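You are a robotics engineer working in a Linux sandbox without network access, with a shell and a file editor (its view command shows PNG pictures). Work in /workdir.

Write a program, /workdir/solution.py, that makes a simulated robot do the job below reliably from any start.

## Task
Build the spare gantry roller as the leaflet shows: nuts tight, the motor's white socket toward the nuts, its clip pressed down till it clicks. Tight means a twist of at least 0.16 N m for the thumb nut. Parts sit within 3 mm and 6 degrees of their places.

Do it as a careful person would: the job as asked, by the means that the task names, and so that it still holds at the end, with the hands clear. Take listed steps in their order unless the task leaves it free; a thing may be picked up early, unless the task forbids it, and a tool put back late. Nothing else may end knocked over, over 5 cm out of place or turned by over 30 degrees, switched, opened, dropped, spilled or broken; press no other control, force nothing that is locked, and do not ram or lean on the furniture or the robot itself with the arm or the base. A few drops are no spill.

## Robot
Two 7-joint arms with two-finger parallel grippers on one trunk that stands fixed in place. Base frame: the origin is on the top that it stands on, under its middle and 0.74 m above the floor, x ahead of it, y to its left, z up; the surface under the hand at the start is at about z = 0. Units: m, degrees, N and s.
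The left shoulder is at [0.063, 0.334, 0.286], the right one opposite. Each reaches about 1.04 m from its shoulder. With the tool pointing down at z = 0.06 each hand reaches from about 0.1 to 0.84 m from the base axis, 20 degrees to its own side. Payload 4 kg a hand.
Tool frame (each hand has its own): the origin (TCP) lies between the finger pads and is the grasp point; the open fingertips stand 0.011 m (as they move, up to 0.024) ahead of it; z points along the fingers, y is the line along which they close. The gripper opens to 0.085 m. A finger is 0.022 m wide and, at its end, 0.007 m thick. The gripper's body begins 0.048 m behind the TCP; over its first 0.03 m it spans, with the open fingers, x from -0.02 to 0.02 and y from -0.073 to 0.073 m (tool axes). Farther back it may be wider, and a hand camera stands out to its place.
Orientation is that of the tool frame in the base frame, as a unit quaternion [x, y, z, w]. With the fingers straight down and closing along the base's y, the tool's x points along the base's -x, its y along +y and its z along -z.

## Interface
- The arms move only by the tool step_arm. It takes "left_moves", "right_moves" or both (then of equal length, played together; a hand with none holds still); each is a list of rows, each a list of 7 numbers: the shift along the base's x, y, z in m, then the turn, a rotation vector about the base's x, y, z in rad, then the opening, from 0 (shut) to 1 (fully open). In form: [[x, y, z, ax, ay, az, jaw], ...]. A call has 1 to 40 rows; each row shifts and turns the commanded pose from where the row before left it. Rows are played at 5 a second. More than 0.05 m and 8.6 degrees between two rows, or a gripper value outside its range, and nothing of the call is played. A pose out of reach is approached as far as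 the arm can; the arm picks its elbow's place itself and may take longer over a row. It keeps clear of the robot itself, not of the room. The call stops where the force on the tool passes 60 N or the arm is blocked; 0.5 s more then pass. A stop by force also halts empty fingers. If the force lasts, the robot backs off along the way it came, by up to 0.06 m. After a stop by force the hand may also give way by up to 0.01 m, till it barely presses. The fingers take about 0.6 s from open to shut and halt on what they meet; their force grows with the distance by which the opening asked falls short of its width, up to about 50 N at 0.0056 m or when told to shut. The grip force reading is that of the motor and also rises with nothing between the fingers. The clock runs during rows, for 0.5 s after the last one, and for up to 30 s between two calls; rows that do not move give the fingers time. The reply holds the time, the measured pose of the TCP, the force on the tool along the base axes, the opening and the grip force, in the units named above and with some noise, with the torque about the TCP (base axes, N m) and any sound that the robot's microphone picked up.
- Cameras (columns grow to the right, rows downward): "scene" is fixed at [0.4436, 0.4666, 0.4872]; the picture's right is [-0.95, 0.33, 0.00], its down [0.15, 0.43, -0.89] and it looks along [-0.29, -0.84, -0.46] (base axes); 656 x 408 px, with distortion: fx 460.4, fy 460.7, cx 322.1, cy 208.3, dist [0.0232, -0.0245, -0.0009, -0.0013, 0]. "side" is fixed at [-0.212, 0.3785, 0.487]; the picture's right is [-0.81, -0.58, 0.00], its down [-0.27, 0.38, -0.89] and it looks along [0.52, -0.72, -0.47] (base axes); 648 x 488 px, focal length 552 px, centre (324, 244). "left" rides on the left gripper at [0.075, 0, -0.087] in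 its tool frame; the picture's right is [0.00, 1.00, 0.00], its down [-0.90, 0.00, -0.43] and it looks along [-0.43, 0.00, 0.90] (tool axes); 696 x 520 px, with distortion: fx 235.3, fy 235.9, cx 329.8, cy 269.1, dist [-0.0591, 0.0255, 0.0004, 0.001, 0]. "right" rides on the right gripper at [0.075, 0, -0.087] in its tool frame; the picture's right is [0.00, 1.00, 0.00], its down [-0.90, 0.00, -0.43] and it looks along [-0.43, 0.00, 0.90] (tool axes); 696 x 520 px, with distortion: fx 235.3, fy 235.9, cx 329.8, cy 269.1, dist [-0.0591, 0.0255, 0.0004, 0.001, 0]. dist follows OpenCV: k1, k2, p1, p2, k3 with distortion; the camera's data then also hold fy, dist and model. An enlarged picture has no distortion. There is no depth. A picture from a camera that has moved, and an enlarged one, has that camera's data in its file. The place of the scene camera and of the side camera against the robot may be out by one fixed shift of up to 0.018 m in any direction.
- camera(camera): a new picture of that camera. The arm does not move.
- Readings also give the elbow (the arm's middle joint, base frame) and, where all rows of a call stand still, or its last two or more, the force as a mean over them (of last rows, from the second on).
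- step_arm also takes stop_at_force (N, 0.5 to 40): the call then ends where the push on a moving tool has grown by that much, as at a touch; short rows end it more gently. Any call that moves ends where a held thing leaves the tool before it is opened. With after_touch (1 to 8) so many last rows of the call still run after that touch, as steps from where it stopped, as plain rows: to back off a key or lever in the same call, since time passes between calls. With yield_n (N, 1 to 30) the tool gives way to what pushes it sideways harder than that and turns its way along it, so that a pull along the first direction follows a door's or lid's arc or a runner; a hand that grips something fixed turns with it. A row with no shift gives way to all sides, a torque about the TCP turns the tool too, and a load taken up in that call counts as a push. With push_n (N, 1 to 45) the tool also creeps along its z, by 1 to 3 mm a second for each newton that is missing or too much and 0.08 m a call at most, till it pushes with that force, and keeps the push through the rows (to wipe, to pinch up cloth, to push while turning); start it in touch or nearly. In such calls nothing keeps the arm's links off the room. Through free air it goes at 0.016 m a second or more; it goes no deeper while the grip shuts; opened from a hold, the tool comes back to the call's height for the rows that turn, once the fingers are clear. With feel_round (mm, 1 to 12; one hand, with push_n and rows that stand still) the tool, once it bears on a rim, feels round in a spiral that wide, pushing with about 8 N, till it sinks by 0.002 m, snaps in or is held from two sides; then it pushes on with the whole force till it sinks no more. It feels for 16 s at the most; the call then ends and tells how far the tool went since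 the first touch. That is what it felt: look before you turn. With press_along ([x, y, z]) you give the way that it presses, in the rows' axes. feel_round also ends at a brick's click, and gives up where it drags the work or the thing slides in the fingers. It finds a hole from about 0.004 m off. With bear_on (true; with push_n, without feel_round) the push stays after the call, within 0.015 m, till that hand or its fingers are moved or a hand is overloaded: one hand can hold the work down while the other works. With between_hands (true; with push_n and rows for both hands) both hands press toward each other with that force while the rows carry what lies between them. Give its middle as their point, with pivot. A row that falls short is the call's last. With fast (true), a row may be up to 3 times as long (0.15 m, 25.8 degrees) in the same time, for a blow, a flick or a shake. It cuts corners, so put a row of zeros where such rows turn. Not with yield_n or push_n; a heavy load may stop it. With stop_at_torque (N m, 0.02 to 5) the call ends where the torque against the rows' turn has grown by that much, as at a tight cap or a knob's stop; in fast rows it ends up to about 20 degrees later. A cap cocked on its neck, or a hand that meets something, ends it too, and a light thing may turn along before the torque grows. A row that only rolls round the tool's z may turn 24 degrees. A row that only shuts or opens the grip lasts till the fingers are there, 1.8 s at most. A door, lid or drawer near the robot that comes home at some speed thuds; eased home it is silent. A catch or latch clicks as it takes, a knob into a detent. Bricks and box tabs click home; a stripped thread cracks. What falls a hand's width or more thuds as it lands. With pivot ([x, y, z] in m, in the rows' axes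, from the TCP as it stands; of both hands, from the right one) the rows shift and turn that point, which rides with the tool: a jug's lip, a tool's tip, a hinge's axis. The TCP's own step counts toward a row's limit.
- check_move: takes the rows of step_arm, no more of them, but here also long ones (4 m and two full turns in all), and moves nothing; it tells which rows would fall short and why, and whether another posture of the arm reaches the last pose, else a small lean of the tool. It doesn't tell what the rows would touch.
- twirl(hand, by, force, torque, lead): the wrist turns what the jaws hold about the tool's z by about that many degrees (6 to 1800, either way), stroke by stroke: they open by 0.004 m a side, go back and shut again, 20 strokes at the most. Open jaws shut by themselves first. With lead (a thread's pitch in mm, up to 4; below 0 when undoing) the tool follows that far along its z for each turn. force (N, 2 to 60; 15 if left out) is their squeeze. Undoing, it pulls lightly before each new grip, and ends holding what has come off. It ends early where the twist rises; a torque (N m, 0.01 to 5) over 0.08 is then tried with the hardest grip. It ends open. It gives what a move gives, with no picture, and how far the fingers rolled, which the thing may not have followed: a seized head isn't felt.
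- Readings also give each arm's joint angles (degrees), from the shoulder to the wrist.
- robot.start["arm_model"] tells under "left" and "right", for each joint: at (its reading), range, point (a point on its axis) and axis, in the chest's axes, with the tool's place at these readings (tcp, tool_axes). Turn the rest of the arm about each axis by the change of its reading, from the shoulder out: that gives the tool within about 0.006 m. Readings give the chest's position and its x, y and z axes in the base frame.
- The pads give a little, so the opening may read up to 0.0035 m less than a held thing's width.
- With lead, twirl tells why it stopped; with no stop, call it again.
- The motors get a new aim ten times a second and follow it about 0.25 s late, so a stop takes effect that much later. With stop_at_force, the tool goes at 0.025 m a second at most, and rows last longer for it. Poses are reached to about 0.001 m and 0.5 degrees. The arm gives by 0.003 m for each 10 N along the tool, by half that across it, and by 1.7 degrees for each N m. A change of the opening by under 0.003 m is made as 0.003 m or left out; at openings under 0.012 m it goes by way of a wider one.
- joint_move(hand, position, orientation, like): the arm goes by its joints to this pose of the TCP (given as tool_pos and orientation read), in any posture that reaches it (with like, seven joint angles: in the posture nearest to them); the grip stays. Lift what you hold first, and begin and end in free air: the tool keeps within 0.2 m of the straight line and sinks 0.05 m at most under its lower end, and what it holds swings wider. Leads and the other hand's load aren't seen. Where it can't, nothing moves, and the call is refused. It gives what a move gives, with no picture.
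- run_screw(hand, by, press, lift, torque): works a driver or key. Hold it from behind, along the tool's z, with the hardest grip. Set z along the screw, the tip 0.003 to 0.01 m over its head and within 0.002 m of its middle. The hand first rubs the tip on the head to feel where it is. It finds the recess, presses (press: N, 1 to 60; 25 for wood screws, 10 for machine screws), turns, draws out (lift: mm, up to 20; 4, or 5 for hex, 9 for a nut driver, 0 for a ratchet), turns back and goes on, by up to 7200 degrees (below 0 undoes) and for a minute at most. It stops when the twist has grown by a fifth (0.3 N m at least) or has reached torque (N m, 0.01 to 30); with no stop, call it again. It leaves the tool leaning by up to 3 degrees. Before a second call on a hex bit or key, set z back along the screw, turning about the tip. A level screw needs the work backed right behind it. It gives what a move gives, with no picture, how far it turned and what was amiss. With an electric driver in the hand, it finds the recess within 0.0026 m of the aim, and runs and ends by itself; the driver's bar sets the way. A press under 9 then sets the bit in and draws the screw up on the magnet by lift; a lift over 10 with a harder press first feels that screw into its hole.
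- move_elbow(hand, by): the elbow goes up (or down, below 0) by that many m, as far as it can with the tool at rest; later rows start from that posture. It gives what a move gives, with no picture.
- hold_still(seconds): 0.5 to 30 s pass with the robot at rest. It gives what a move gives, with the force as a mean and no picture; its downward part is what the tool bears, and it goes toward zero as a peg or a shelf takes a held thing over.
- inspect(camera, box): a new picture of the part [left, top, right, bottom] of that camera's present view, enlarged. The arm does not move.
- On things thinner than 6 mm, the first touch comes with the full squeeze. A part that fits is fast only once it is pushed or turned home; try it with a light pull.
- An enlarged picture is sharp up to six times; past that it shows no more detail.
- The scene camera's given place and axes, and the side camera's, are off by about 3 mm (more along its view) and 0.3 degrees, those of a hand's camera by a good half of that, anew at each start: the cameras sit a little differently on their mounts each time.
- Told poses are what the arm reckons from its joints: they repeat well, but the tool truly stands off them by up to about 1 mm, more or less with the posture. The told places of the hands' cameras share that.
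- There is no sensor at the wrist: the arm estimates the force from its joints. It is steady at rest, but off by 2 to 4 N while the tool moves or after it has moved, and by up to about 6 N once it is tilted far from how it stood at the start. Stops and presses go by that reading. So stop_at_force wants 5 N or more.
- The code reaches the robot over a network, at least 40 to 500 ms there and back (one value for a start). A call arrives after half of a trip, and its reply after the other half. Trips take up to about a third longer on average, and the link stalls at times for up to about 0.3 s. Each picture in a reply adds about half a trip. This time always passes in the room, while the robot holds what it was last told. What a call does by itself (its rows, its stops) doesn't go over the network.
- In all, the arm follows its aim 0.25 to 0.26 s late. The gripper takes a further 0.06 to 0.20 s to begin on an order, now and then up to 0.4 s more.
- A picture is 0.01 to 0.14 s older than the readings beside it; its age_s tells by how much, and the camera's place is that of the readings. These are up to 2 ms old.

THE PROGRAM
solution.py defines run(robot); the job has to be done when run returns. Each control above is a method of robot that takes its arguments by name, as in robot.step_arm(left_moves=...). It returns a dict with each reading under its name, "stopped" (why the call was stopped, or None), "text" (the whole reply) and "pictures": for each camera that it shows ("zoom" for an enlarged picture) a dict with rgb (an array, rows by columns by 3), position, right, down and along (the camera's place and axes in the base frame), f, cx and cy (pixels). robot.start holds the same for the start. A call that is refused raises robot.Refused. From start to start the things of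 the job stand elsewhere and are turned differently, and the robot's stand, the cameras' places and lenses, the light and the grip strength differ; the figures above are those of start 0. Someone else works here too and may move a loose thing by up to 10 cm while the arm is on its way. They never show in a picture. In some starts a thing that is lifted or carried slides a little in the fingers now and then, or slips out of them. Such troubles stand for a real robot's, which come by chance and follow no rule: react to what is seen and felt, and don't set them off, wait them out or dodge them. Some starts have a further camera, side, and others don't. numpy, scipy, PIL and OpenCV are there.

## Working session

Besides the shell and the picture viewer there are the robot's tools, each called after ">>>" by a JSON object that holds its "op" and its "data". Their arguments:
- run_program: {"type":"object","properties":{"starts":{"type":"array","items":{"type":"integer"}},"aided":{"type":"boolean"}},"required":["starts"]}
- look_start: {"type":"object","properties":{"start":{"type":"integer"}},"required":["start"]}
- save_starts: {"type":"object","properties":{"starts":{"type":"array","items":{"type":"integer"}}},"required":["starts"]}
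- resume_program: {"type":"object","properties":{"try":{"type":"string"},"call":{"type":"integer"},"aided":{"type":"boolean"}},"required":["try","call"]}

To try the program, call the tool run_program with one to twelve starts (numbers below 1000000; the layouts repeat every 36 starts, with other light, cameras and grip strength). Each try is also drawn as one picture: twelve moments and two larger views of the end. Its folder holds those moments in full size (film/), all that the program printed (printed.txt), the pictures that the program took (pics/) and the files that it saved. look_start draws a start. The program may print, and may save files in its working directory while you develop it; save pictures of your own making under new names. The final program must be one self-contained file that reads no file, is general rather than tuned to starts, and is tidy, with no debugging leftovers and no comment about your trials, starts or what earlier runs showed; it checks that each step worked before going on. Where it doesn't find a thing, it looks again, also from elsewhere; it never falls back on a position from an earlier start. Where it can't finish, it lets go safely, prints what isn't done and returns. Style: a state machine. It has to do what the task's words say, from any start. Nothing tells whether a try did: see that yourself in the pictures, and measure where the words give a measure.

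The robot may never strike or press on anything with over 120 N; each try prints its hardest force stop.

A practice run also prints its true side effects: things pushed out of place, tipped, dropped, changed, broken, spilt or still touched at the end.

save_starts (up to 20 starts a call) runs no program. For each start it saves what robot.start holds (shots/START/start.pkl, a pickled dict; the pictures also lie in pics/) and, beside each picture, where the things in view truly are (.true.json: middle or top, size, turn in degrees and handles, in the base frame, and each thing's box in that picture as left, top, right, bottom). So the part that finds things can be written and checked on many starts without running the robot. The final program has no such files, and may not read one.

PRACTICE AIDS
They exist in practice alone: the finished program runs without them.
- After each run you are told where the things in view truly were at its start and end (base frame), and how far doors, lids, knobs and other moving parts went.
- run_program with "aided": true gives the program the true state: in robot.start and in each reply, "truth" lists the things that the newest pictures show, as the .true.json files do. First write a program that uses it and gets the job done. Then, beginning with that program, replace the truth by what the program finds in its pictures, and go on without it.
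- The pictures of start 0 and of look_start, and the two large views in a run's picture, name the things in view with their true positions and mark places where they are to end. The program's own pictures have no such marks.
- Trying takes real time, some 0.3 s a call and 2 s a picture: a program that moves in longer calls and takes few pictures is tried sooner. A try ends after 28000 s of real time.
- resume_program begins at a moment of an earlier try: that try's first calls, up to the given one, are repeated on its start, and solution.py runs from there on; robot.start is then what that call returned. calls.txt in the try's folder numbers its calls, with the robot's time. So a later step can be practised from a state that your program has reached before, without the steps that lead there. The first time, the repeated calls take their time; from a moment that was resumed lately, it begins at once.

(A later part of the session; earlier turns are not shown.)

```bash
cd /workdir && wc -l src/*.py && cat build.sh resume.sh
```

```text
   158 src/a_geometry.py
   275 src/b_shapes.py
   242 src/c_vision.py
   275 src/d_arms.py
   229 src/e_planning.py
   191 src/f_bench.py
   198 src/g_grips.py
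   169 src/h_lookout.py
   318 src/i_job.py
  2055 total
#!/bin/bash
cd /workdir
if [ "$1" = final ]; then cat src/[a-z]_*.py > solution.py; else cat src/[a-z]_*.py dev/hooks.py $1 > solution.py; fi
python -m py_compile solution.py && wc -l solution.py
#!/bin/bash
# ./resume.sh RUN CALL [extra.py]: builds a solution that goes on from that checkpoint
cd /workdir
f=$(ls runs/$1*/cp_$2_*.z | head -1); echo $f
python - "$f" > dev/_resume.py <<'X'
import sys, base64
print("\n_BLOB = %r" % base64.b64encode(open(sys.argv[1],'rb').read()))
print("""
def _run(robot):
    import base64
    job, state = _load(base64.b64decode(_BLOB), robot)
    _go(job, state)
def _go(job, state):
    if hasattr(job, 'work'): return job.work(getattr(job, state))
    state = getattr(job, state)
    while state: state = state()
""")
X
cat $3 /dev/null >> dev/_resume.py
./build.sh dev/_resume.py
```

```bash
cd /workdir && cat src/a_geometry.py src/d_arms.py
```

```text
"""Builds the spare gantry roller on its jig.

The parts are found by fitting their known shapes to the hand cameras' pictures.
A small planner picks the hand, the grip and the arm's posture, and a state
machine takes every part through finding, picking, seating and checking.
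Poses are 4 x 4 matrices in metres; the drawings of the parts are in millimetres.
"""
import contextlib
import copy
import functools
import itertools
from dataclasses import dataclass, field

import cv2
import numpy as np
from scipy import ndimage
from scipy.optimize import least_squares
from scipy.spatial import ConvexHull, cKDTree
from scipy.spatial.transform import Rotation

MM = 0.001
DEG = np.pi / 180
HANDS = ("left", "right")


# ---------------------------------------------------------------- geometry

def norm(vectors):
    return np.linalg.norm(vectors, axis=-1)


def unit(vectors):
    return vectors / (norm(vectors)[..., None] + 1e-12)


def frame(axes=np.eye(3), place=(0, 0, 0)):
    pose = np.eye(4)
    pose[:3, :3], pose[:3, 3] = axes, place
    return pose


def shift(x=0.0, y=0.0, z=0.0):
    return frame(place=(x, y, z))


def turn(axis, degrees):
    return frame(Rotation.from_euler(axis, degrees, degrees=True).as_matrix())


def inverse(pose):
    return frame(pose[:3, :3].T, -pose[:3, :3].T @ pose[:3, 3])


def carry(pose, points):
    return np.asarray(points) @ pose[:3, :3].T + pose[:3, 3]


def nudged(pose, step):
    """The pose shifted by step[:3] and turned about its own origin by step[3:]."""
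    return frame(Rotation.from_rotvec(step[3:]).as_matrix() @ pose[:3, :3], pose[:3, 3] + step[:3])


def step_between(start, end):
    spin = Rotation.from_matrix(end[:3, :3] @ start[:3, :3].T).as_rotvec()
    return np.r_[end[:3, 3] - start[:3, 3], spin]


def despun(pose, like):
    """The pose, turned about its own z until its x comes nearest to the other pose's."""
    return pose @ turn("z", np.arctan2(like[:3, 0] @ pose[:3, 1], like[:3, 0] @ pose[:3, 0]) / DEG)


def circle(radius, x=0.0, y=0.0, count=64):
    angles = np.arange(count) * 2 * np.pi / count
    return np.c_[x + radius * np.cos(angles), y + radius * np.sin(angles)]


def rectangle(x0, x1, y0, y1):
    return np.array([(x1, y0), (x1, y1), (x0, y1), (x0, y0)], float)


def octagon(half, cut):
    far = half - cut
    return np.array([(half, -far), (half, far), (far, half), (-far, half),
                     (-half, far), (-half, -far), (-far, -half), (far, -half)])


def rounded(corners, radii, count=8):
    """A convex, anticlockwise polygon with its corners rounded off."""
    corners = np.asarray(corners, float)
    outward = unit(np.roll(corners, -1, 0) - corners)[:, ::-1] * (1, -1)
    arcs = []
    for corner, radius, before, after in zip(corners, radii, np.roll(outward, 1, 0), outward):
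        middle = corner - radius * (before + after) / (1 + before @ after)
        angles = np.arctan2(before[1], before[0]) + np.linspace(0, np.arccos(before @ after), count)
        arcs.append(middle + radius * np.c_[np.cos(angles), np.sin(angles)])
    return np.vstack(arcs)


def raised(outline, z):
    return np.c_[outline, np.full(len(outline), z)]


class Solid:
    """A convex body, kept as its corners and the planes that bound it."""

    def __init__(self, corners, planes=None):
        self.corners = np.asarray(corners, float)
        if planes is None:
            planes = np.unique(ConvexHull(self.corners).equations.round(6), axis=0)
        self.planes = planes
        self.middle = (self.corners.min(0) + self.corners.max(0)) / 2
        self.radius = norm(self.corners - self.middle).max()

    def moved(self, pose):
        return Solid(carry(pose, self.corners), self.planes @ inverse(pose))

    def distance(self, points):
        return (points @ self.planes[:, :3].T + self.planes[:, 3]).max(-1)

    def blocks(self, points, eye, inset):
        """Which of the sight lines from the eye to the points pass through the body."""
        near = points @ self.planes[:, :3].T + self.planes[:, 3] + inset
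        far = self.planes[:, :3] @ eye + self.planes[:, 3] + inset
        crossing = near / np.where(near == far, 1e-12, near - far)
        enters = np.where(near > 0, np.where(far > 0, np.inf, crossing), 0).max(1)
        return enters < np.where(far > 0, crossing, 1).min(1)


def prism(outline, z0, z1):
    """The solid over a convex outline; all in millimetres."""
    return Solid(np.vstack([raised(outline, z0), raised(outline, z1)]) * MM)


def box(x0, x1, y0, y1, z0, z1):
    return prism(rectangle(x0, x1, y0, y1), z0, z1)


def hidden(points, eye, solids, inset=-MM):
    result = np.zeros(len(points), bool)
    sights = unit(points - eye)
    for solid in solids:
        offset = solid.middle - eye
        close = offset @ offset - (sights @ offset) ** 2 < (solid.radius + abs(inset)) ** 2
        close = np.flatnonzero(close & ~result)
        if len(close):
            result[close] = solid.blocks(points[close], eye, inset)
    return result


def distance_to(solids, points, cap):
    """Distance from each point to the nearest solid, at most cap."""
    result = np.full(len(points), float(cap))
    for solid in solids:
        close = np.flatnonzero(((points - solid.middle) ** 2).sum(1) < (solid.radius + cap) ** 2)
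        if len(close):
            result[close] = np.minimum(result[close], solid.distance(points[close]))
    return result


# ---------------------------------------------------------------- the robot

class Trouble(Exception):
    """A step did not work out."""


class Refusal(Trouble):
    """The robot would not make a move."""


FULL_GAP = 0.0853
POINT_DOWN = np.diag([-1.0, 1, -1, 1])
STAR = unit(np.array([way for way in itertools.product((-1.0, 0, 1), repeat=3) if any(way)]))
WRIST_BALLS = np.array(
    [(0, 0, z, 44) for z in (-112, -135, -160, -190, -220, -250, -280)] + [(-41, 0, z, 19) for z in (-86, -101, -116)]
    + [(81, 0, -97, 24), (55, 0, -100, 18)] + [(58, y, z, 27) for y in (-26, 0, 26) for z in (-140, -165)]) * MM


def fingertip(gap):
    """How far the fingertips stand ahead of the TCP."""
    return 0.011 + 0.93 * (np.sqrt(0.057 ** 2 - (gap / 2 - 0.005) ** 2) - 0.0429)


@functools.lru_cache(maxsize=None)
def gripper(gap_mm):
    """The gripper at an opening, in the tool frame: as solids and as balls (x, y, z, radius)."""
    inner, tip, link = gap_mm / 2, fingertip(gap_mm * MM) / MM, 62 + 11 * gap_mm / 85
    sections = np.array([(11, inner, inner + 7, tip), (11, inner, inner + 7, tip - 5),
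                         (11, inner, inner + 12, tip - 7), (11, inner, inner + 18, tip - 34),
                         (15, inner + 2, inner + 28, tip - 42), (19, 8, link, -65), (19, 0, link, -90)])
    solids, balls = [box(-20, 20, -40, 40, -92, -48)], [WRIST_BALLS]
    for side, (lower, upper) in itertools.product((1, -1), zip(sections, sections[1:])):
        ends = [raised(rectangle(-half, half, y0, y1), z) * (1, side, 1) * MM for half, y0, y1, z in (lower, upper)]
        solids.append(Solid(np.vstack(ends)))
        spacing, radius = (6, 0) if upper[3] > tip - 35 else (14, 2 * MM)
        for share in np.arange(0, 1, 1 / np.ceil((lower[3] - upper[3]) / spacing / 1.5)):
            corners = ends[0] + share * (ends[1] - ends[0])
            for a, b in zip(corners, np.roll(corners, 1, 0)):
                points = np.linspace(a, b, int(np.ceil(norm(b - a) / MM / spacing)), endpoint=False)
                balls.append(raised(points, radius))
    return solids, np.vstack(balls)


def rod(start, end, radius):
    return Solid(np.vstack([start + radius * STAR, end + radius * STAR]))


def turns(axis, angles):
    skew = np.cross(np.eye(3), axis)
    angles = np.asarray(angles)[..., None, None]
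    return np.eye(3) + np.sin(angles) * skew + (1 - np.cos(angles)) * (skew @ skew)


class Arm:
    """The kinematics of one arm. Joint angles are in degrees, one posture to a row."""

    def __init__(self, model, chest):
        points = np.array([*model["point"], model["tcp"]]) + chest
        axes, tool = unit(np.array(model["axis"], float)), np.array(model["tool_axes"]).T
        for j, angle in enumerate(model["at"]):
            back = turns(axes[j], -angle * DEG)
            points[j + 1:] = (points[j + 1:] - points[j]) @ back.T + points[j]
            axes[j + 1:] = axes[j + 1:] @ back.T
            tool = back @ tool
        self.points, self.axes, self.tool = points, axes.round(), tool.round()
        self.limits = np.array(model["range"])
        self.shoulder = np.array([*points[0, :2], points[1, 2]])
        self.upper, self.fore, self.wrist = np.diff(points[1::2, 2])

    def chain(self, joints):
        """The joints' places with the TCP last, the joints' axes, and the tool's axes."""
        joints = np.atleast_2d(joints) * DEG
        spin, places, axes = np.eye(3), [np.tile(self.points[0], (len(joints), 1))], []
        for j in range(7):
            spin = spin @ turns(self.axes[j], joints[:, j])
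            axes.append(spin @ self.axes[j])
            places.append(places[-1] + spin @ (self.points[j + 1] - self.points[j]))
        return np.stack(places, 1), np.stack(axes, 1), spin @ self.tool

    def tool_pose(self, joints):
        places, _, tools = self.chain(joints)
        return frame(tools[0], places[0, 7])

    def solve(self, joints, pose):
        """The postures nearest to the given ones that reach the pose, and whether they do."""
        for _ in range(5):
            places, axes, tools = self.chain(joints)
            spin = Rotation.from_matrix(pose[:3, :3] @ tools.transpose(0, 2, 1)).as_rotvec()
            error = np.c_[pose[:3, 3] - places[:, 7], spin]
            rates = np.concatenate([np.cross(axes, places[:, 7:] - places[:, :7]), axes], 2)
            normal = rates.transpose(0, 2, 1) @ rates + 1e-5 * np.eye(6)
            joints = joints + (rates @ np.linalg.solve(normal, error[..., None]))[..., 0] / DEG
        return joints, norm(error) < 2e-3

    def postures(self, pose, swivels=np.arange(-60, 61, 12.0)):
        """Elbow-up postures for the pose, and how far each swings the elbow aside."""
        span = pose[:3, 3] - pose[:3, 2] * self.wrist - self.shoulder
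        length, along = norm(span), unit(span)
        if not self.upper - self.fore + 0.01 < length < self.upper + self.fore - 0.012:
            return np.zeros((0, 7)), np.zeros(0)
        ahead = (self.upper ** 2 - self.fore ** 2 + length ** 2) / (2 * length)
        side = unit(np.cross((0, 0, 1), along))
        aside = np.outer(np.cos(swivels * DEG), np.cross(along, side)) + np.outer(np.sin(swivels * DEG), side)
        elbows = np.tile(ahead * along + np.sqrt(self.upper ** 2 - ahead ** 2) * aside, (2, 1))
        lean = np.repeat((1, -1), len(swivels))
        y_axis, z_axis = np.eye(3)[1:]
        first = np.arctan2(lean * elbows[:, 1], lean * elbows[:, 0])
        second = lean * np.arccos(np.clip(elbows[:, 2] / self.upper, -1, 1))
        spin = turns(z_axis, first) @ turns(y_axis, second)
        fore = np.einsum("nji,nj->ni", spin, span - elbows)
        third, fourth = np.arctan2(fore[:, 1], fore[:, 0]), np.arccos(np.clip(fore[:, 2] / self.fore, -1, 1))
        rest = (spin @ turns(z_axis, third) @ turns(y_axis, fourth)).transpose(0, 2, 1) @ pose[:3, :3] @ self.tool.T
        joints = np.c_[first, second, third, fourth, np.arctan2(rest[:, 1, 2], rest[:, 0, 2]),
                       np.arccos(np.clip(rest[:, 2, 2], -1, 1)), np.arctan2(rest[:, 2, 1], -rest[:, 2, 0])]
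        joints, reached = self.solve(joints / DEG * self.axes.sum(1), pose)
        keep = reached & (self.slack(joints) > 1.5) & (abs(joints[:, 2]) < 120)
        return joints[keep], abs(np.tile(swivels, 2))[keep]

    def rolled(self, joints, rolls):
        """The postures with the tool rolled about its z by so many degrees."""
        return joints + np.outer(rolls, np.eye(7)[6]) * (self.axes[6] @ self.tool[:, 2])

    def slack(self, joints):
        return np.minimum(joints - self.limits[:, 0], self.limits[:, 1] - joints).min(-1)

    def balls(self, joints, tool_balls):
        """Centres and radii of balls that cover the links and the given balls of the tool."""
        places, _, tools = self.chain(joints)
        links = [places[:, a] + share * (places[:, b] - places[:, a])
                 for a, b, shares in ((1, 3, (0.45, 0.6, 0.75, 0.88, 1)), (3, 5, (0.17, 0.34, 0.5, 0.67, 0.84, 1)))
                 for share in shares]
        held = tool_balls[:, :3] @ tools.transpose(0, 2, 1) + places[:, 7:]
        radii = np.r_[0.06, 0.06, 0.064, 0.07, 0.075, 0.07, 0.06, 0.055, 0.055, 0.06, 0.062, tool_balls[:, 3]]
        return np.concatenate([np.stack(links, 1), held], 1), radii

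    def solids(self, joints):
        places, _, tools = self.chain(joints)
        shoulder, elbow, wrist, tcp = places[0, 1::2]
        ahead, camera = tools[0, :, 2], tools[0, :, 0]
        return [rod(shoulder, elbow, 0.066), rod(elbow, wrist, 0.06), rod(wrist, tcp - 0.1 * ahead, 0.05),
                rod(tcp - 0.15 * ahead + 0.03 * camera, tcp - 0.04 * ahead, 0.075)]


class Link:
    """The line to the robot, with its latest readings."""

    def __init__(self, robot):
        self.robot, self.readings = robot, dict(robot.start)

    def call(self, control, **arguments):
        try:
            reply = getattr(self.robot, control)(**arguments)
        except self.robot.Refused as refusal:
            raise Refusal(f"{control} was refused: {refusal}") from refusal
        self.readings.update(reply)
        return reply


class Hand:
    """One arm with its gripper and its camera."""

    def __init__(self, name, link):
        self.name, self.link = name, link
        start = link.robot.start
        self.arm = Arm(start["arm_model"][name], np.array(start["chest position"]))
        self.jaw = min(1.0, self.gap / FULL_GAP)
        self.first_view = View(start["pictures"][name], blockers=self.solids())
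        self.camera = inverse(self.pose) @ self.first_view.told
        self.mount, self.calibrated = np.eye(4), False
        self.order = self.pose    # the pose last commanded, from which further rows count

    def reading(self, name):
        return np.array(self.link.readings[f"{self.name}_{name}"], float)

    @property
    def pose(self):
        return frame(Rotation.from_quat(self.reading("orientation")).as_matrix(), self.reading("tool_pos"))

    @property
    def joints(self):
        return self.reading("joint angles")

    @property
    def gap(self):
        return float(self.reading("finger_gap"))

    def solids(self, pose=None, gap=None):
        parts = gripper(round((self.gap if gap is None else gap) / MM))[0]
        return [solid.moved(self.pose if pose is None else pose) for solid in parts]

    def rows(self, start, goal, pace):
        step = step_between(start, goal)
        count = int(np.ceil(max(norm(step[:3]) / pace, norm(step[3:]) / (5 * DEG), 1)))
        return [[*map(float, step / count), self.jaw]] * count

    def play(self, rows, **options):
        """Plays rows; returns the first reply that tells of a stop, or else the last."""
        for first in range(0, len(rows), 40):
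            batch = rows[first:first + 40]
            reply = self.link.call("step_arm", **{self.name + "_moves": batch}, **options)
            path = list(itertools.accumulate(np.repeat(np.array(batch)[:, :6] / 10, 10, 0), nudged, initial=self.order))
            if reply["stopped"]:
                nearest = min(path, key=lambda pose: norm(step_between(pose, self.pose) * (1, 1, 1, 0.1, 0.1, 0.1)))
                self.order = nearest if "row's line" in reply["stopped"] else self.pose
                break
            self.order = self.pose if "push_n" in options else path[-1]
        return reply

    def still(self, count):
        return [[0.0] * 6 + [self.jaw]] * count

    def roll(self, degrees, pace=23.9):
        """Rows that roll the tool about its z."""
        count = max(int(np.ceil(abs(degrees) / pace)), 1)
        return [[0.0] * 3 + [*map(float, self.order[:3, 2] * degrees * DEG / count), self.jaw]] * count

    def through(self, legs):
        poses = [self.order] + [pose for pose, _ in legs]
        return [row for start, (goal, pace) in zip(poses, legs) for row in self.rows(start, goal, pace)]

    def check(self, reply):
        if reply["stopped"]:
            raise Trouble(f"the {self.name} arm was stopped: {reply['stopped']}")

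    def move(self, *legs):
        """Moves straight through (pose, metres per row) legs."""
        self.check(self.play(self.through(legs)))

    def feel(self, *legs, force=6):
        """Moves likewise, but slowly and only up to a touch; tells whether there was one."""
        reply = self.play(self.through(legs) + self.still(1), stop_at_force=force)
        if "as much as was asked" in (reply["stopped"] or ""):
            return True
        self.check(reply)
        if norm(step_between(self.order, self.pose)[:3]) > 5 * MM:
            raise Trouble(f"the {self.name} arm fell short")
        return False

    def set_gap(self, gap):
        self.jaw = float(np.clip(gap / FULL_GAP, 0, 1))
        self.play(self.still(2))

    def swing(self, pose, joints):
        reply = self.link.call("joint_move", hand=self.name, position=pose[:3, 3].tolist(), like=joints.tolist(),
                               orientation=Rotation.from_matrix(pose[:3, :3]).as_quat().tolist())
        self.order = self.pose if reply["stopped"] else pose
        self.check(reply)

    def settle(self):
        self.link.call("hold_still", seconds=0.5)

    def viewpoint(self, pose):
        """The camera as it would stand at a pose of the tool, for planning a picture."""
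        view = copy.copy(self.first_view)
        view.told = pose @ self.camera
        view.remount(self.mount)
        return view

    def window(self, points):
        """The box, shaped like the picture and at least a sixth of it, that holds the points."""
        view = self.viewpoint(self.pose)
        pixels = view.project(points)
        half = view.size * np.clip((np.ptp(pixels, axis=0) / view.size).max(), 1 / 6, 1) / 2
        middle = np.clip((pixels.min(0) + pixels.max(0)) / 2, half, view.size - half)
        return np.r_[middle - half, middle + half]

    def picture(self, window=None, blockers=()):
        if window is None:
            picture = self.link.call("camera", camera=self.name)["pictures"][self.name]
        else:
            corners = [int(round(value)) for value in window]
            picture = self.link.call("inspect", camera=self.name, box=corners)["pictures"]["zoom"]
        return View(picture, self.mount, self.first_view.bench, [*self.solids(), *blockers])
```

```bash
cd /workdir && cat src/e_planning.py src/g_grips.py
```

```text
# ---------------------------------------------------------------- the room and the ways through it

MAST = [prism(circle(53, count=12), 0, 42), prism(circle(47, count=12), 42, 88), box(-112, 73, -28, 28, 85, 115),
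        Solid(np.vstack([raised(rectangle(-10, 28, -16, 16), 110), raised(rectangle(-230, -180, -16, 16), 900)]) * MM)]
ARM_BASES = [solid for y in (330, -330) for solid in (
    prism(circle(47, 60, y, 12), 0, 235), prism(circle(64, 60, y, 12), 235, 338), box(2, 30, y - 25, y + 25, 0, 100))]
NEXT_WORKPLACE = box(170, 600, 560, 1300, 0, 300)
STEEPEST = 52    # degrees that the tool may lean from upright


@dataclass(eq=False)
class Part:
    shape: Shape
    pose: np.ndarray
    score: float = 1.0
    seated: bool = False
    tried: list = field(default_factory=list)    # poses of the tool that have failed with it

    def solids(self):
        return self.shape.placed(self.pose)


class Room:
    """What the arms must keep clear of."""

    def __init__(self):
        self.jig = None
        self.furniture, self.walls, self.parts = [], [], []
        self.clutter = None

    def tall_things(self):
        return MAST + ARM_BASES + self.furniture

    def seated_things(self):
        return [solid for part in self.parts if part.seated for solid in part.solids()]

    def small_things(self, without=None):
        solids = [] if self.jig is None else JIG.placed(self.jig)
        return solids + [solid for part in self.parts if part is not without for solid in part.solids()]

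    def gauge(self, without=None, extra=(), cap=0.04):
        """A function that gives the least clearance in each row of a set of balls."""
        tall, small = self.tall_things() + self.walls + list(extra), self.small_things(without)

        def clearance(centres, radii):
            points, sizes = centres.reshape(-1, 3), np.broadcast_to(radii, centres.shape[:-1]).ravel()
            free = distance_to(tall, points, cap + radii.max()) - sizes - 0.003
            low = np.flatnonzero(points[:, 2] - sizes < 0.125 + cap)
            if len(low):
                reach = cap + sizes[low].max()
                near = distance_to(small, points[low], reach)
                if self.clutter is not None:
                    near = np.minimum(near, self.clutter.query(points[low], distance_upper_bound=reach)[0] - 0.002)
                free[low] = np.minimum(free[low], near - sizes[low])
            return np.minimum(free, cap).reshape(centres.shape[:-1]).min(-1)

        return clearance


@dataclass
class Reach:
    """A way to bring the tool to a pose: by the joints to the hover, then straight on."""
    tool: np.ndarray
    hover: np.ndarray
    joints: np.ndarray
    cost: float


def travel_time(start, end):
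    return abs(np.asarray(end) - start).max(-1) / 20 + abs(np.asarray(end) - start).sum(-1) / 200


def outline_balls(shape, pose):
    points = np.vstack([shape.rims[::3, :3], *(solid.corners[::2] for solid in shape.solids)])
    return raised(carry(pose, points), 0)


class Planner:
    """Chooses postures and routes, and keeps the idle arm out of the way. Costs are in seconds."""

    def __init__(self, room, hands):
        self.room, self.hands = room, hands
        self.dice = np.random.default_rng(0)
        self.working = hands[1]

    def other(self, hand):
        return next(other for other in self.hands if other is not hand)

    def change_cost(self, hand):
        return 6 * (hand is not self.working) + 10 * (not hand.calibrated)

    def hand_cost(self, clearance, tool, hover, balls):
        """The cost of the tool's straight way from the hover; infinite where it would touch."""
        way = hover[:3, 3] - tool[:3, 3]
        centres = carry(tool, balls[:, :3])
        if (centres[:, 2] - balls[:, 3] * 1.1).min() < 0.5 * MM:
            return np.inf
        free = clearance(centres + np.array([0, 0.15, 0.35, 0.65, 1])[:, None, None] * way, balls[:, 3]).min()
        return np.inf if free < 0.7 * MM else 6 * max(0.0, 1 - free / 0.012) + 25 * max(0.0, 1 - free / 0.004) ** 2

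    def reach(self, hand, clearance, tool, hover, cost=0.0):
        """The arm's best posture for a straight way between hover and tool, or None."""
        arm = hand.arm
        low, swivel = arm.postures(tool)
        if not len(low):
            return None
        high, reached = arm.solve(low, hover)
        slack = np.minimum(arm.slack(low), arm.slack(high))
        free = clearance(*arm.balls(np.vstack([low, high]), WRIST_BALLS[3:7])).reshape(2, -1).min(0)
        costs = swivel / 25 + np.maximum(0, 14 - slack) ** 2 / 12 + 12 * (1 - free / 0.04) ** 2
        costs[~reached | (slack < 1.5) | (free < 0.002)] = np.inf
        best = (costs + 0.3 * travel_time(hand.joints, high)).argmin()
        return Reach(tool, hover, high[best], cost + costs[best]) if np.isfinite(costs[best]) else None

    def roll_range(self, hand, joints):
        """How far the tool may roll back and onward about its z from a posture, in degrees."""
        rolls, idle = np.arange(-340, 341, 5), self.other(hand)
        postures = hand.arm.rolled(joints, rolls)
        clearance = self.room.gauge(extra=idle.arm.solids(idle.joints))
        barred = rolls[(abs(postures[:, 6]) > 162) | (clearance(*hand.arm.balls(postures, WRIST_BALLS)) < 0.01)]
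        return barred[barred < 0].max() + 5, barred[barred > 0].min() - 5

    def passable(self, hand, clearance, balls, start, end):
        """Whether the joints' straight way is one the robot takes, and clear of everything."""
        places = hand.arm.chain(np.linspace(start, end, 12))[0][:, 7]
        line = unit(places[-1] - places[0])
        along = np.clip((places - places[0]) @ line, 0, norm(places[-1] - places[0]))
        if norm(places - places[0] - np.outer(along, line)).max() > 0.18:
            return False
        if places[:, 2].min() < places[[0, -1], 2].min() - 0.04:
            return False
        count = int(max(norm(np.diff(places, axis=0)).sum() / 0.012, abs(end - start).max() / 6)) + 3
        centres, radii = hand.arm.balls(np.linspace(start, end, count), balls)
        free = np.minimum(clearance(centres, radii), (centres[..., 2] - radii).min(1))
        steps = np.arange(count)
        wanted = np.minimum(free[0] + 0.002 * steps, free[-1] + 0.002 * steps[::-1]) - 0.002
        return bool((free >= np.minimum(wanted, 0.012)).all())

    def route(self, hand, goal, clearance, balls, roundabout=False):
        """Postures that lead from the present one to the goal, or None."""
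        arm, start = hand.arm, hand.joints

        def passable(a, b):
            return self.passable(hand, clearance, balls, a, b)

        def lifted(joints, rise):
            above, reached = arm.solve(joints[None], shift(z=rise) @ arm.tool_pose(joints))
            return [above[0]] if reached[0] and arm.slack(above[0]) > 2 else []

        if not roundabout and passable(start, goal):
            return [goal]
        outward, inward = [[start]], [[goal]]
        for rise in (0.04, 0.1, 0.18):
            outward += [[start, via] for via in lifted(start, rise) if passable(start, via)]
            inward += [[via, goal] for via in lifted(goal, rise) if passable(via, goal)]
            for out, back in sorted(itertools.product(outward, inward), key=lambda pair: len(pair[0] + pair[1])):
                if not roundabout and len(out + back) > 2 and passable(out[-1], back[0]):
                    return out[1:] + back
        vias = (start + goal) / 2 + self.dice.normal(size=(600, 7)) * self.dice.uniform(5, 35, (600, 1))
        vias = vias[arm.slack(vias) > 4]
        vias = vias[(arm.chain(vias)[0][:, 7, 2] > 0.15) & (clearance(*arm.balls(vias, balls[::4])) > 0.025)]
        for via in vias[np.argsort(travel_time(start, vias) + travel_time(goal, vias))][:60]:
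            out = next((out for out in outward if passable(out[-1], via)), None)
            back = out and next((back for back in inward if passable(via, back[0])), None)
            if back:
                return out[1:] + [via] + back
        return None

    def follow(self, hand, route, last_pose=None):
        for joints in route[:-1]:
            hand.swing(hand.arm.tool_pose(joints), joints)
        hand.swing(hand.arm.tool_pose(route[-1]) if last_pose is None else last_pose, route[-1])

    def make_way(self, idle, busy, postures, margin):
        """Parks the idle arm where the busy one, in all those postures, stays a margin off."""
        centres, radii = busy.arm.balls(postures, gripper(85)[1][::12])
        swept = cKDTree(centres.reshape(-1, 3))
        balls = gripper(85)[1]

        def room_left(joints):
            own, sizes = idle.arm.balls(joints, balls[::12])
            return (swept.query(own[:, 1:])[0] - sizes[1:]).min(1) - radii.max()

        if room_left(idle.joints)[0] > margin:
            return
        spread = self.dice.uniform(0.3, 1.3, (1500, 1)) * (45, 35, 20, 30, 15, 20, 0)
        spots = idle.joints + self.dice.normal(size=(1500, 7)) * spread
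        places = idle.arm.chain(spots)[0]
        spots = spots[(idle.arm.slack(spots) > 12) & (places[:, 3:, 2].min(1) > 0.3) & (places[:, 3:, 0].min(1) > -0.1)]
        spots = spots[self.room.gauge(cap=0.06)(*idle.arm.balls(spots, balls[::12])) > 0.04]
        costs = travel_time(idle.joints, spots) - 60 * np.minimum(room_left(spots), margin + 0.12)
        clearance = self.room.gauge(extra=busy.arm.solids(busy.joints))
        for spot in spots[np.argsort(costs)][:8]:
            route = self.route(idle, spot, clearance, balls)
            if route:
                self.follow(idle, route)
                return

    def back_away(self, hand, clearance, balls):
        """A short straight move into the freest space above the hand."""
        ways = 0.07 * STAR[STAR[:, 2] > 0.1]
        centres = carry(hand.order, balls[:, :3])
        free = np.array([clearance(centres + share * ways[:, None], balls[:, 3]) for share in (0.15, 0.4, 0.7, 1)])
        merit = np.where(free.min(0) > 0, free.sum(0) + 0.1 * ways[:, 2], -1)
        if merit.max() > 0:
            hand.move((shift(*ways[merit.argmax()]) @ hand.order, 0.02))

    def travel(self, hand, reach, load=None, in_hand=None, later=()):
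        """Brings the hand to the reach's hover; load is the part that it holds, at in_hand."""
        balls = gripper(round(hand.gap / MM))[1]
        if load is not None:
            balls = np.vstack([balls, outline_balls(load.shape, in_hand)])
        idle = self.other(hand)
        low = hand.arm.solve(reach.joints[None], reach.tool)[0]
        stops = [hand.joints, reach.joints, low[0], *later]
        postures = np.vstack([np.linspace(a, b, 8) for a, b in zip(stops, stops[1:])])
        for attempt in range(3):
            with contextlib.suppress(Refusal):
                self.make_way(idle, hand, postures, (0.02, 0.07, 0.12)[attempt])
            clearance = self.room.gauge(load, idle.arm.solids(idle.joints))
            route = self.route(hand, reach.joints, clearance, balls, roundabout=attempt == 2)
            with contextlib.suppress(Refusal):
                if route:
                    return self.follow(hand, route, reach.hover)
            if hand.pose[2, 3] < 0.25:
                self.back_away(hand, clearance, balls)
        raise Trouble(f"no clear route for the {hand.name} arm")


# ---------------------------------------------------------------- grips and the leaflet's steps

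@dataclass(eq=False)
class Grip:
    pose: np.ndarray    # the tool in the part's frame
    width: float
    opening: float      # the gap on the way in and out
    pitch: float
    cost: float
    drop: float         # how far over its seat a ring is let go, where the fingers reach below it


def grip(width, tips, yaw=0, pitch=0, cost=0.0, spare=12, drop=0):
    """The fingertips' middle is at tips (mm); the tool leans by pitch about the closing line."""
    pose = turn("z", yaw) @ shift(*np.array(tips) * MM) @ turn("y", pitch) @ POINT_DOWN @ shift(z=-fingertip(width * MM))
    return Grip(pose, width * MM, (width + spare) * MM, pitch, cost, drop * MM)


def leaning_grips(width, lowest, yaws=(0,), pitches=(0, 15, 30, 45), spare=12):
    """Grips that bring the fingers' lowest corner down to one height, close to the part's axis."""
    grips = []
    for yaw, pitch in itertools.product(yaws, sorted({*pitches, *(-pitch for pitch in pitches)})):
        sine, cosine = np.sin(pitch * DEG), np.cos(pitch * DEG)
        x = np.sign(pitch) * (np.interp(abs(pitch), (15, 45), (5, 1.5)) - 11 * abs(cosine))
        grips.append(grip(width, (x, 0, lowest + np.sign(cosine) * 11 * abs(sine)), yaw, pitch, spare=spare))
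    return grips


def rolled_ring_grips(radius, half_height):
    """Grips at 45 degrees for a ring that lies on its side."""
    x = min(radius - 9.3, 4)
    z = x - half_height + 0.5
    return [grip(2 * radius, (-side * x, 0, z), 0, side * 45, 10, drop=max(9.5 - half_height - z, 0)) for side in (1, -1)]


GRIPS = {
    SPACER: leaning_grips(16, -3.3) + rolled_ring_grips(8, 3.5),
    IDLER: leaning_grips(18, -4.5) + rolled_ring_grips(9, 6),
    WHEEL: leaning_grips(34, -5.5) + rolled_ring_grips(17, 7),
    NUT: [grip(28, (0, 0, 4))] + leaning_grips(28, -5, pitches=(15, 30, 45)) + leaning_grips(28, 7, pitches=(135,)),
    PLATE: leaning_grips(8, 2, (0, 180), spare=16),
    MOTOR: [grip(42, (0, 0, 21 if abs(pitch) < 90 else 27), yaw, pitch, spare=20)
            for yaw in (0, 180) for pitch in (0, 15, -15, 30, -30, 45, -45, 90, -90, 135, -135)]
    + [grip(42, (np.sign(pitch) * 10, 0, 20), yaw, pitch, 5, 24) for yaw in (90, 270) for pitch in (45, -45)],
    CLIP: [grip(49.3, (0, 0, 38), 0, pitch, spare=14) for pitch in (0, 45, -45)]
    + [grip(49.3, (-np.sign(pitch) * depth, 0, 36), 0, pitch, spare=14) for pitch, depth in ((90, 6), (-90, 6), (65, 3), (-65, 3))],
}


def seats(places, height):
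    return [shift(x * MM, y * MM, height * MM) for x, y in places]


STEPS = [
    (IDLER, seats(PINS, 37)),
    (SPACER, seats(BOLTS, 21)),
    (WHEEL, seats(BOLTS, 33)),
    (SPACER, seats(BOLTS, 45)),
    (PLATE, seats([(0, 0)], PLATE_TOP)),
    (NUT, seats(BOLTS, PLATE_TOP + 9)),
    (MOTOR, seats([(SEAT_X, 0)], PLATE_TOP)),
    (CLIP, seats([(SEAT_X, 0)], PLATE_TOP)),
]


def twins(shape, pose):
    """The poses in which the part looks and works just the same."""
    if shape in ROUND and is_upright(pose):
        return [pose @ turn("z", yaw) for yaw in range(0, 360, 15)]
    turned = [pose, pose @ turn("z", 180)] if shape in (*ROUND, CLIP) else [pose]
    return turned + [twin @ ON_HEAD for twin in turned if shape in (WHEEL, IDLER, SPACER)]


def lowest_point(shape, pose):
    return min(solid.corners[:, 2].min() for solid in shape.placed(pose))


def lean_of(tool):
    return np.arccos(np.clip(-tool[2, 2], -1, 1)) / DEG


@dataclass
class Plan:
    part: Part
    hand: Hand
    grip: Grip
    pick: Reach
    place: Reach
    cost: float
    to_seat: bool


class Tactics:
    """Works out which hand takes a part in which grip, so that it can also be set down.

    One of these serves for one decision, since it remembers what it has worked out.
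    """

    def __init__(self, planner, hand_costs):
        self.room, self.planner, self.hand_costs = planner.room, planner, hand_costs
        self.known_tools, self.known_reaches = {}, {}

    def tools(self, part, pose, hold, rise, slanting):
        """(cost, tool, hover) for each way that the fingers can get at the part in this pose."""
        clearance = self.room.gauge(part)
        balls = np.vstack([gripper(round(gap / MM))[1][::2] for gap in (hold.opening, hold.width)] + [WRIST_BALLS])
        found = []
        for tool in (twin @ hold.pose for twin in twins(part.shape, pose)):
            if lean_of(tool) < STEEPEST:
                hovers = [(0, shift(z=rise) @ tool)] + [(2, tool @ shift(z=-rise))] * bool(slanting and lean_of(tool) > 8)
                cost, hover = min(((extra + self.planner.hand_cost(clearance, tool, hover, balls), hover)
                                   for extra, hover in hovers), key=lambda option: option[0])
                cost += sum(15 for failed in part.tried if (abs(step_between(failed, tool)) < leeway(15, 15, 12, 25)).all())
                found.append((cost, tool, hover))
        return [option for option in found if np.isfinite(option[0])]

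    def reaches(self, hand, part, pose, hold, picking):
        """The ways in which a hand can take the part from a pose, or bring it there."""
        on_jig = norm((pose - self.room.jig)[:2, 3]) < 0.09
        key = (part, pose.tobytes(), hold, picking)
        if key not in self.known_tools:
            top = max([BOLT_TIP * MM] + [solid.corners[:, 2].max() for solid in self.room.seated_things()])
            if on_jig and not picking:
                pose = shift(z=hold.drop) @ pose
            rise = top + 0.02 - lowest_point(part.shape, pose) if on_jig else 0.075
            self.known_tools[key] = self.tools(part, pose, hold, rise, not on_jig)
        if (hand, key) not in self.known_reaches:
            found = [self.planner.reach(hand, self.room.gauge(part), tool, hover, cost) for cost, tool, hover in self.known_tools[key]]
            self.known_reaches[hand, key] = [reach for reach in found if reach]
        return self.known_reaches[hand, key]

    def transfer(self, part, start, goal, grips, to_seat):
        """The cheapest plan that takes the part from start (None: it is in the hand) to goal, or None."""
        ranked = []
        for hold in grips:
            leans = [min(lean_of(twin @ hold.pose) for twin in twins(part.shape, pose)) for pose in (start, goal) if pose is not None]
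            if max(leans) < STEEPEST:
                ranked += [(hold.cost + 0.15 * sum(leans) + cost, hand, hold) for hand, cost in self.hand_costs.items()]
        best, bound = None, np.inf
        for base, hand, hold in sorted(ranked, key=lambda option: option[0]):
            if base > bound:
                break
            picks = [Reach(hand.pose, hand.pose, hand.joints, 0)] if start is None else self.reaches(hand, part, start, hold, True)
            for pick, place in itertools.product(picks, self.reaches(hand, part, goal, hold, False) if picks else ()):
                moving = 0.6 * travel_time(hand.joints, pick.joints) + 0.6 * travel_time(pick.joints, place.joints)
                cost = base + pick.cost + place.cost + moving
                if best is None or cost < best.cost:
                    best, bound = Plan(part, hand, hold, pick, place, cost, to_seat), cost - min(place.cost, 10) - 3
        return best

    def direct(self, part, start, seat):
        """A nut goes to its bolt only in the upright grip, in which it can be turned."""
        return self.transfer(part, start, seat, GRIPS[part.shape][:1 if part.shape is NUT else None], True)

    def free_spots(self, part):
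        """A few bare places on the bench, near the jig and near the part."""
        cells = carry(self.room.jig, grid((-0.12, -0.36), (0.16, 0.3), 0.02)).reshape(-1, 3)
        free = self.room.gauge(part, cap=0.09)(cells[:, None] + (0, 0, 0.008), np.zeros(1))
        costs = norm(cells - part.pose[:3, 3]) + norm(cells - self.room.jig[:3, 3]) - 12 * free
        costs[free < norm(part.shape.rims[:, :2]).max() + 0.015] = np.inf
        spots = []
        while len(spots) < 3 and np.isfinite(costs.min()):
            spots.append(cells[costs.argmin()])
            costs[norm(cells - spots[-1]) < 0.12] = np.inf
        return spots

    def detour(self, part, start, seat, grips):
        """A plan that puts the part down where it is easier to take to its seat, or None."""
        shape, stations = part.shape, []
        rests = RESTS[shape] + [rest for rest in FALLEN[shape] if part.pose[2, 2] < -0.5 < rest[2, 2]]
        for spot, rest in itertools.product(self.free_spots(part), rests):
            for yaw in headings(shape, rest, 45):
                pose = shift(*spot) @ turn("z", yaw) @ rest
                onward = self.direct(part, pose, seat)
                if onward or rest[2, 2] > part.pose[2, 2] + 0.5:
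                    stations.append((onward.cost if onward else 80, pose))
        plans = []
        for cost, pose in sorted(stations, key=lambda station: station[0]):
            plan = self.transfer(part, start, pose, grips, False)
            if plan:
                plan.cost += cost + 15
                plans.append(plan)
            if len(plans) == 4:
                break
        return min(plans, key=lambda plan: plan.cost, default=None)

    def choose(self, parts, seat):
        """The plan for the first of the parts that is easy to take, else the best there is, or None."""
        plans = []
        for part in parts:
            plans += filter(None, [self.direct(part, part.pose, seat)])
            if plans and plans[-1].cost - plans[-1].place.cost < 12:
                break
        if min((plan.cost for plan in plans), default=np.inf) > 55:
            plans += filter(None, (self.detour(part, part.pose, seat, GRIPS[part.shape]) for part in parts[:3]))
        return min(plans, key=lambda plan: plan.cost, default=None)
```

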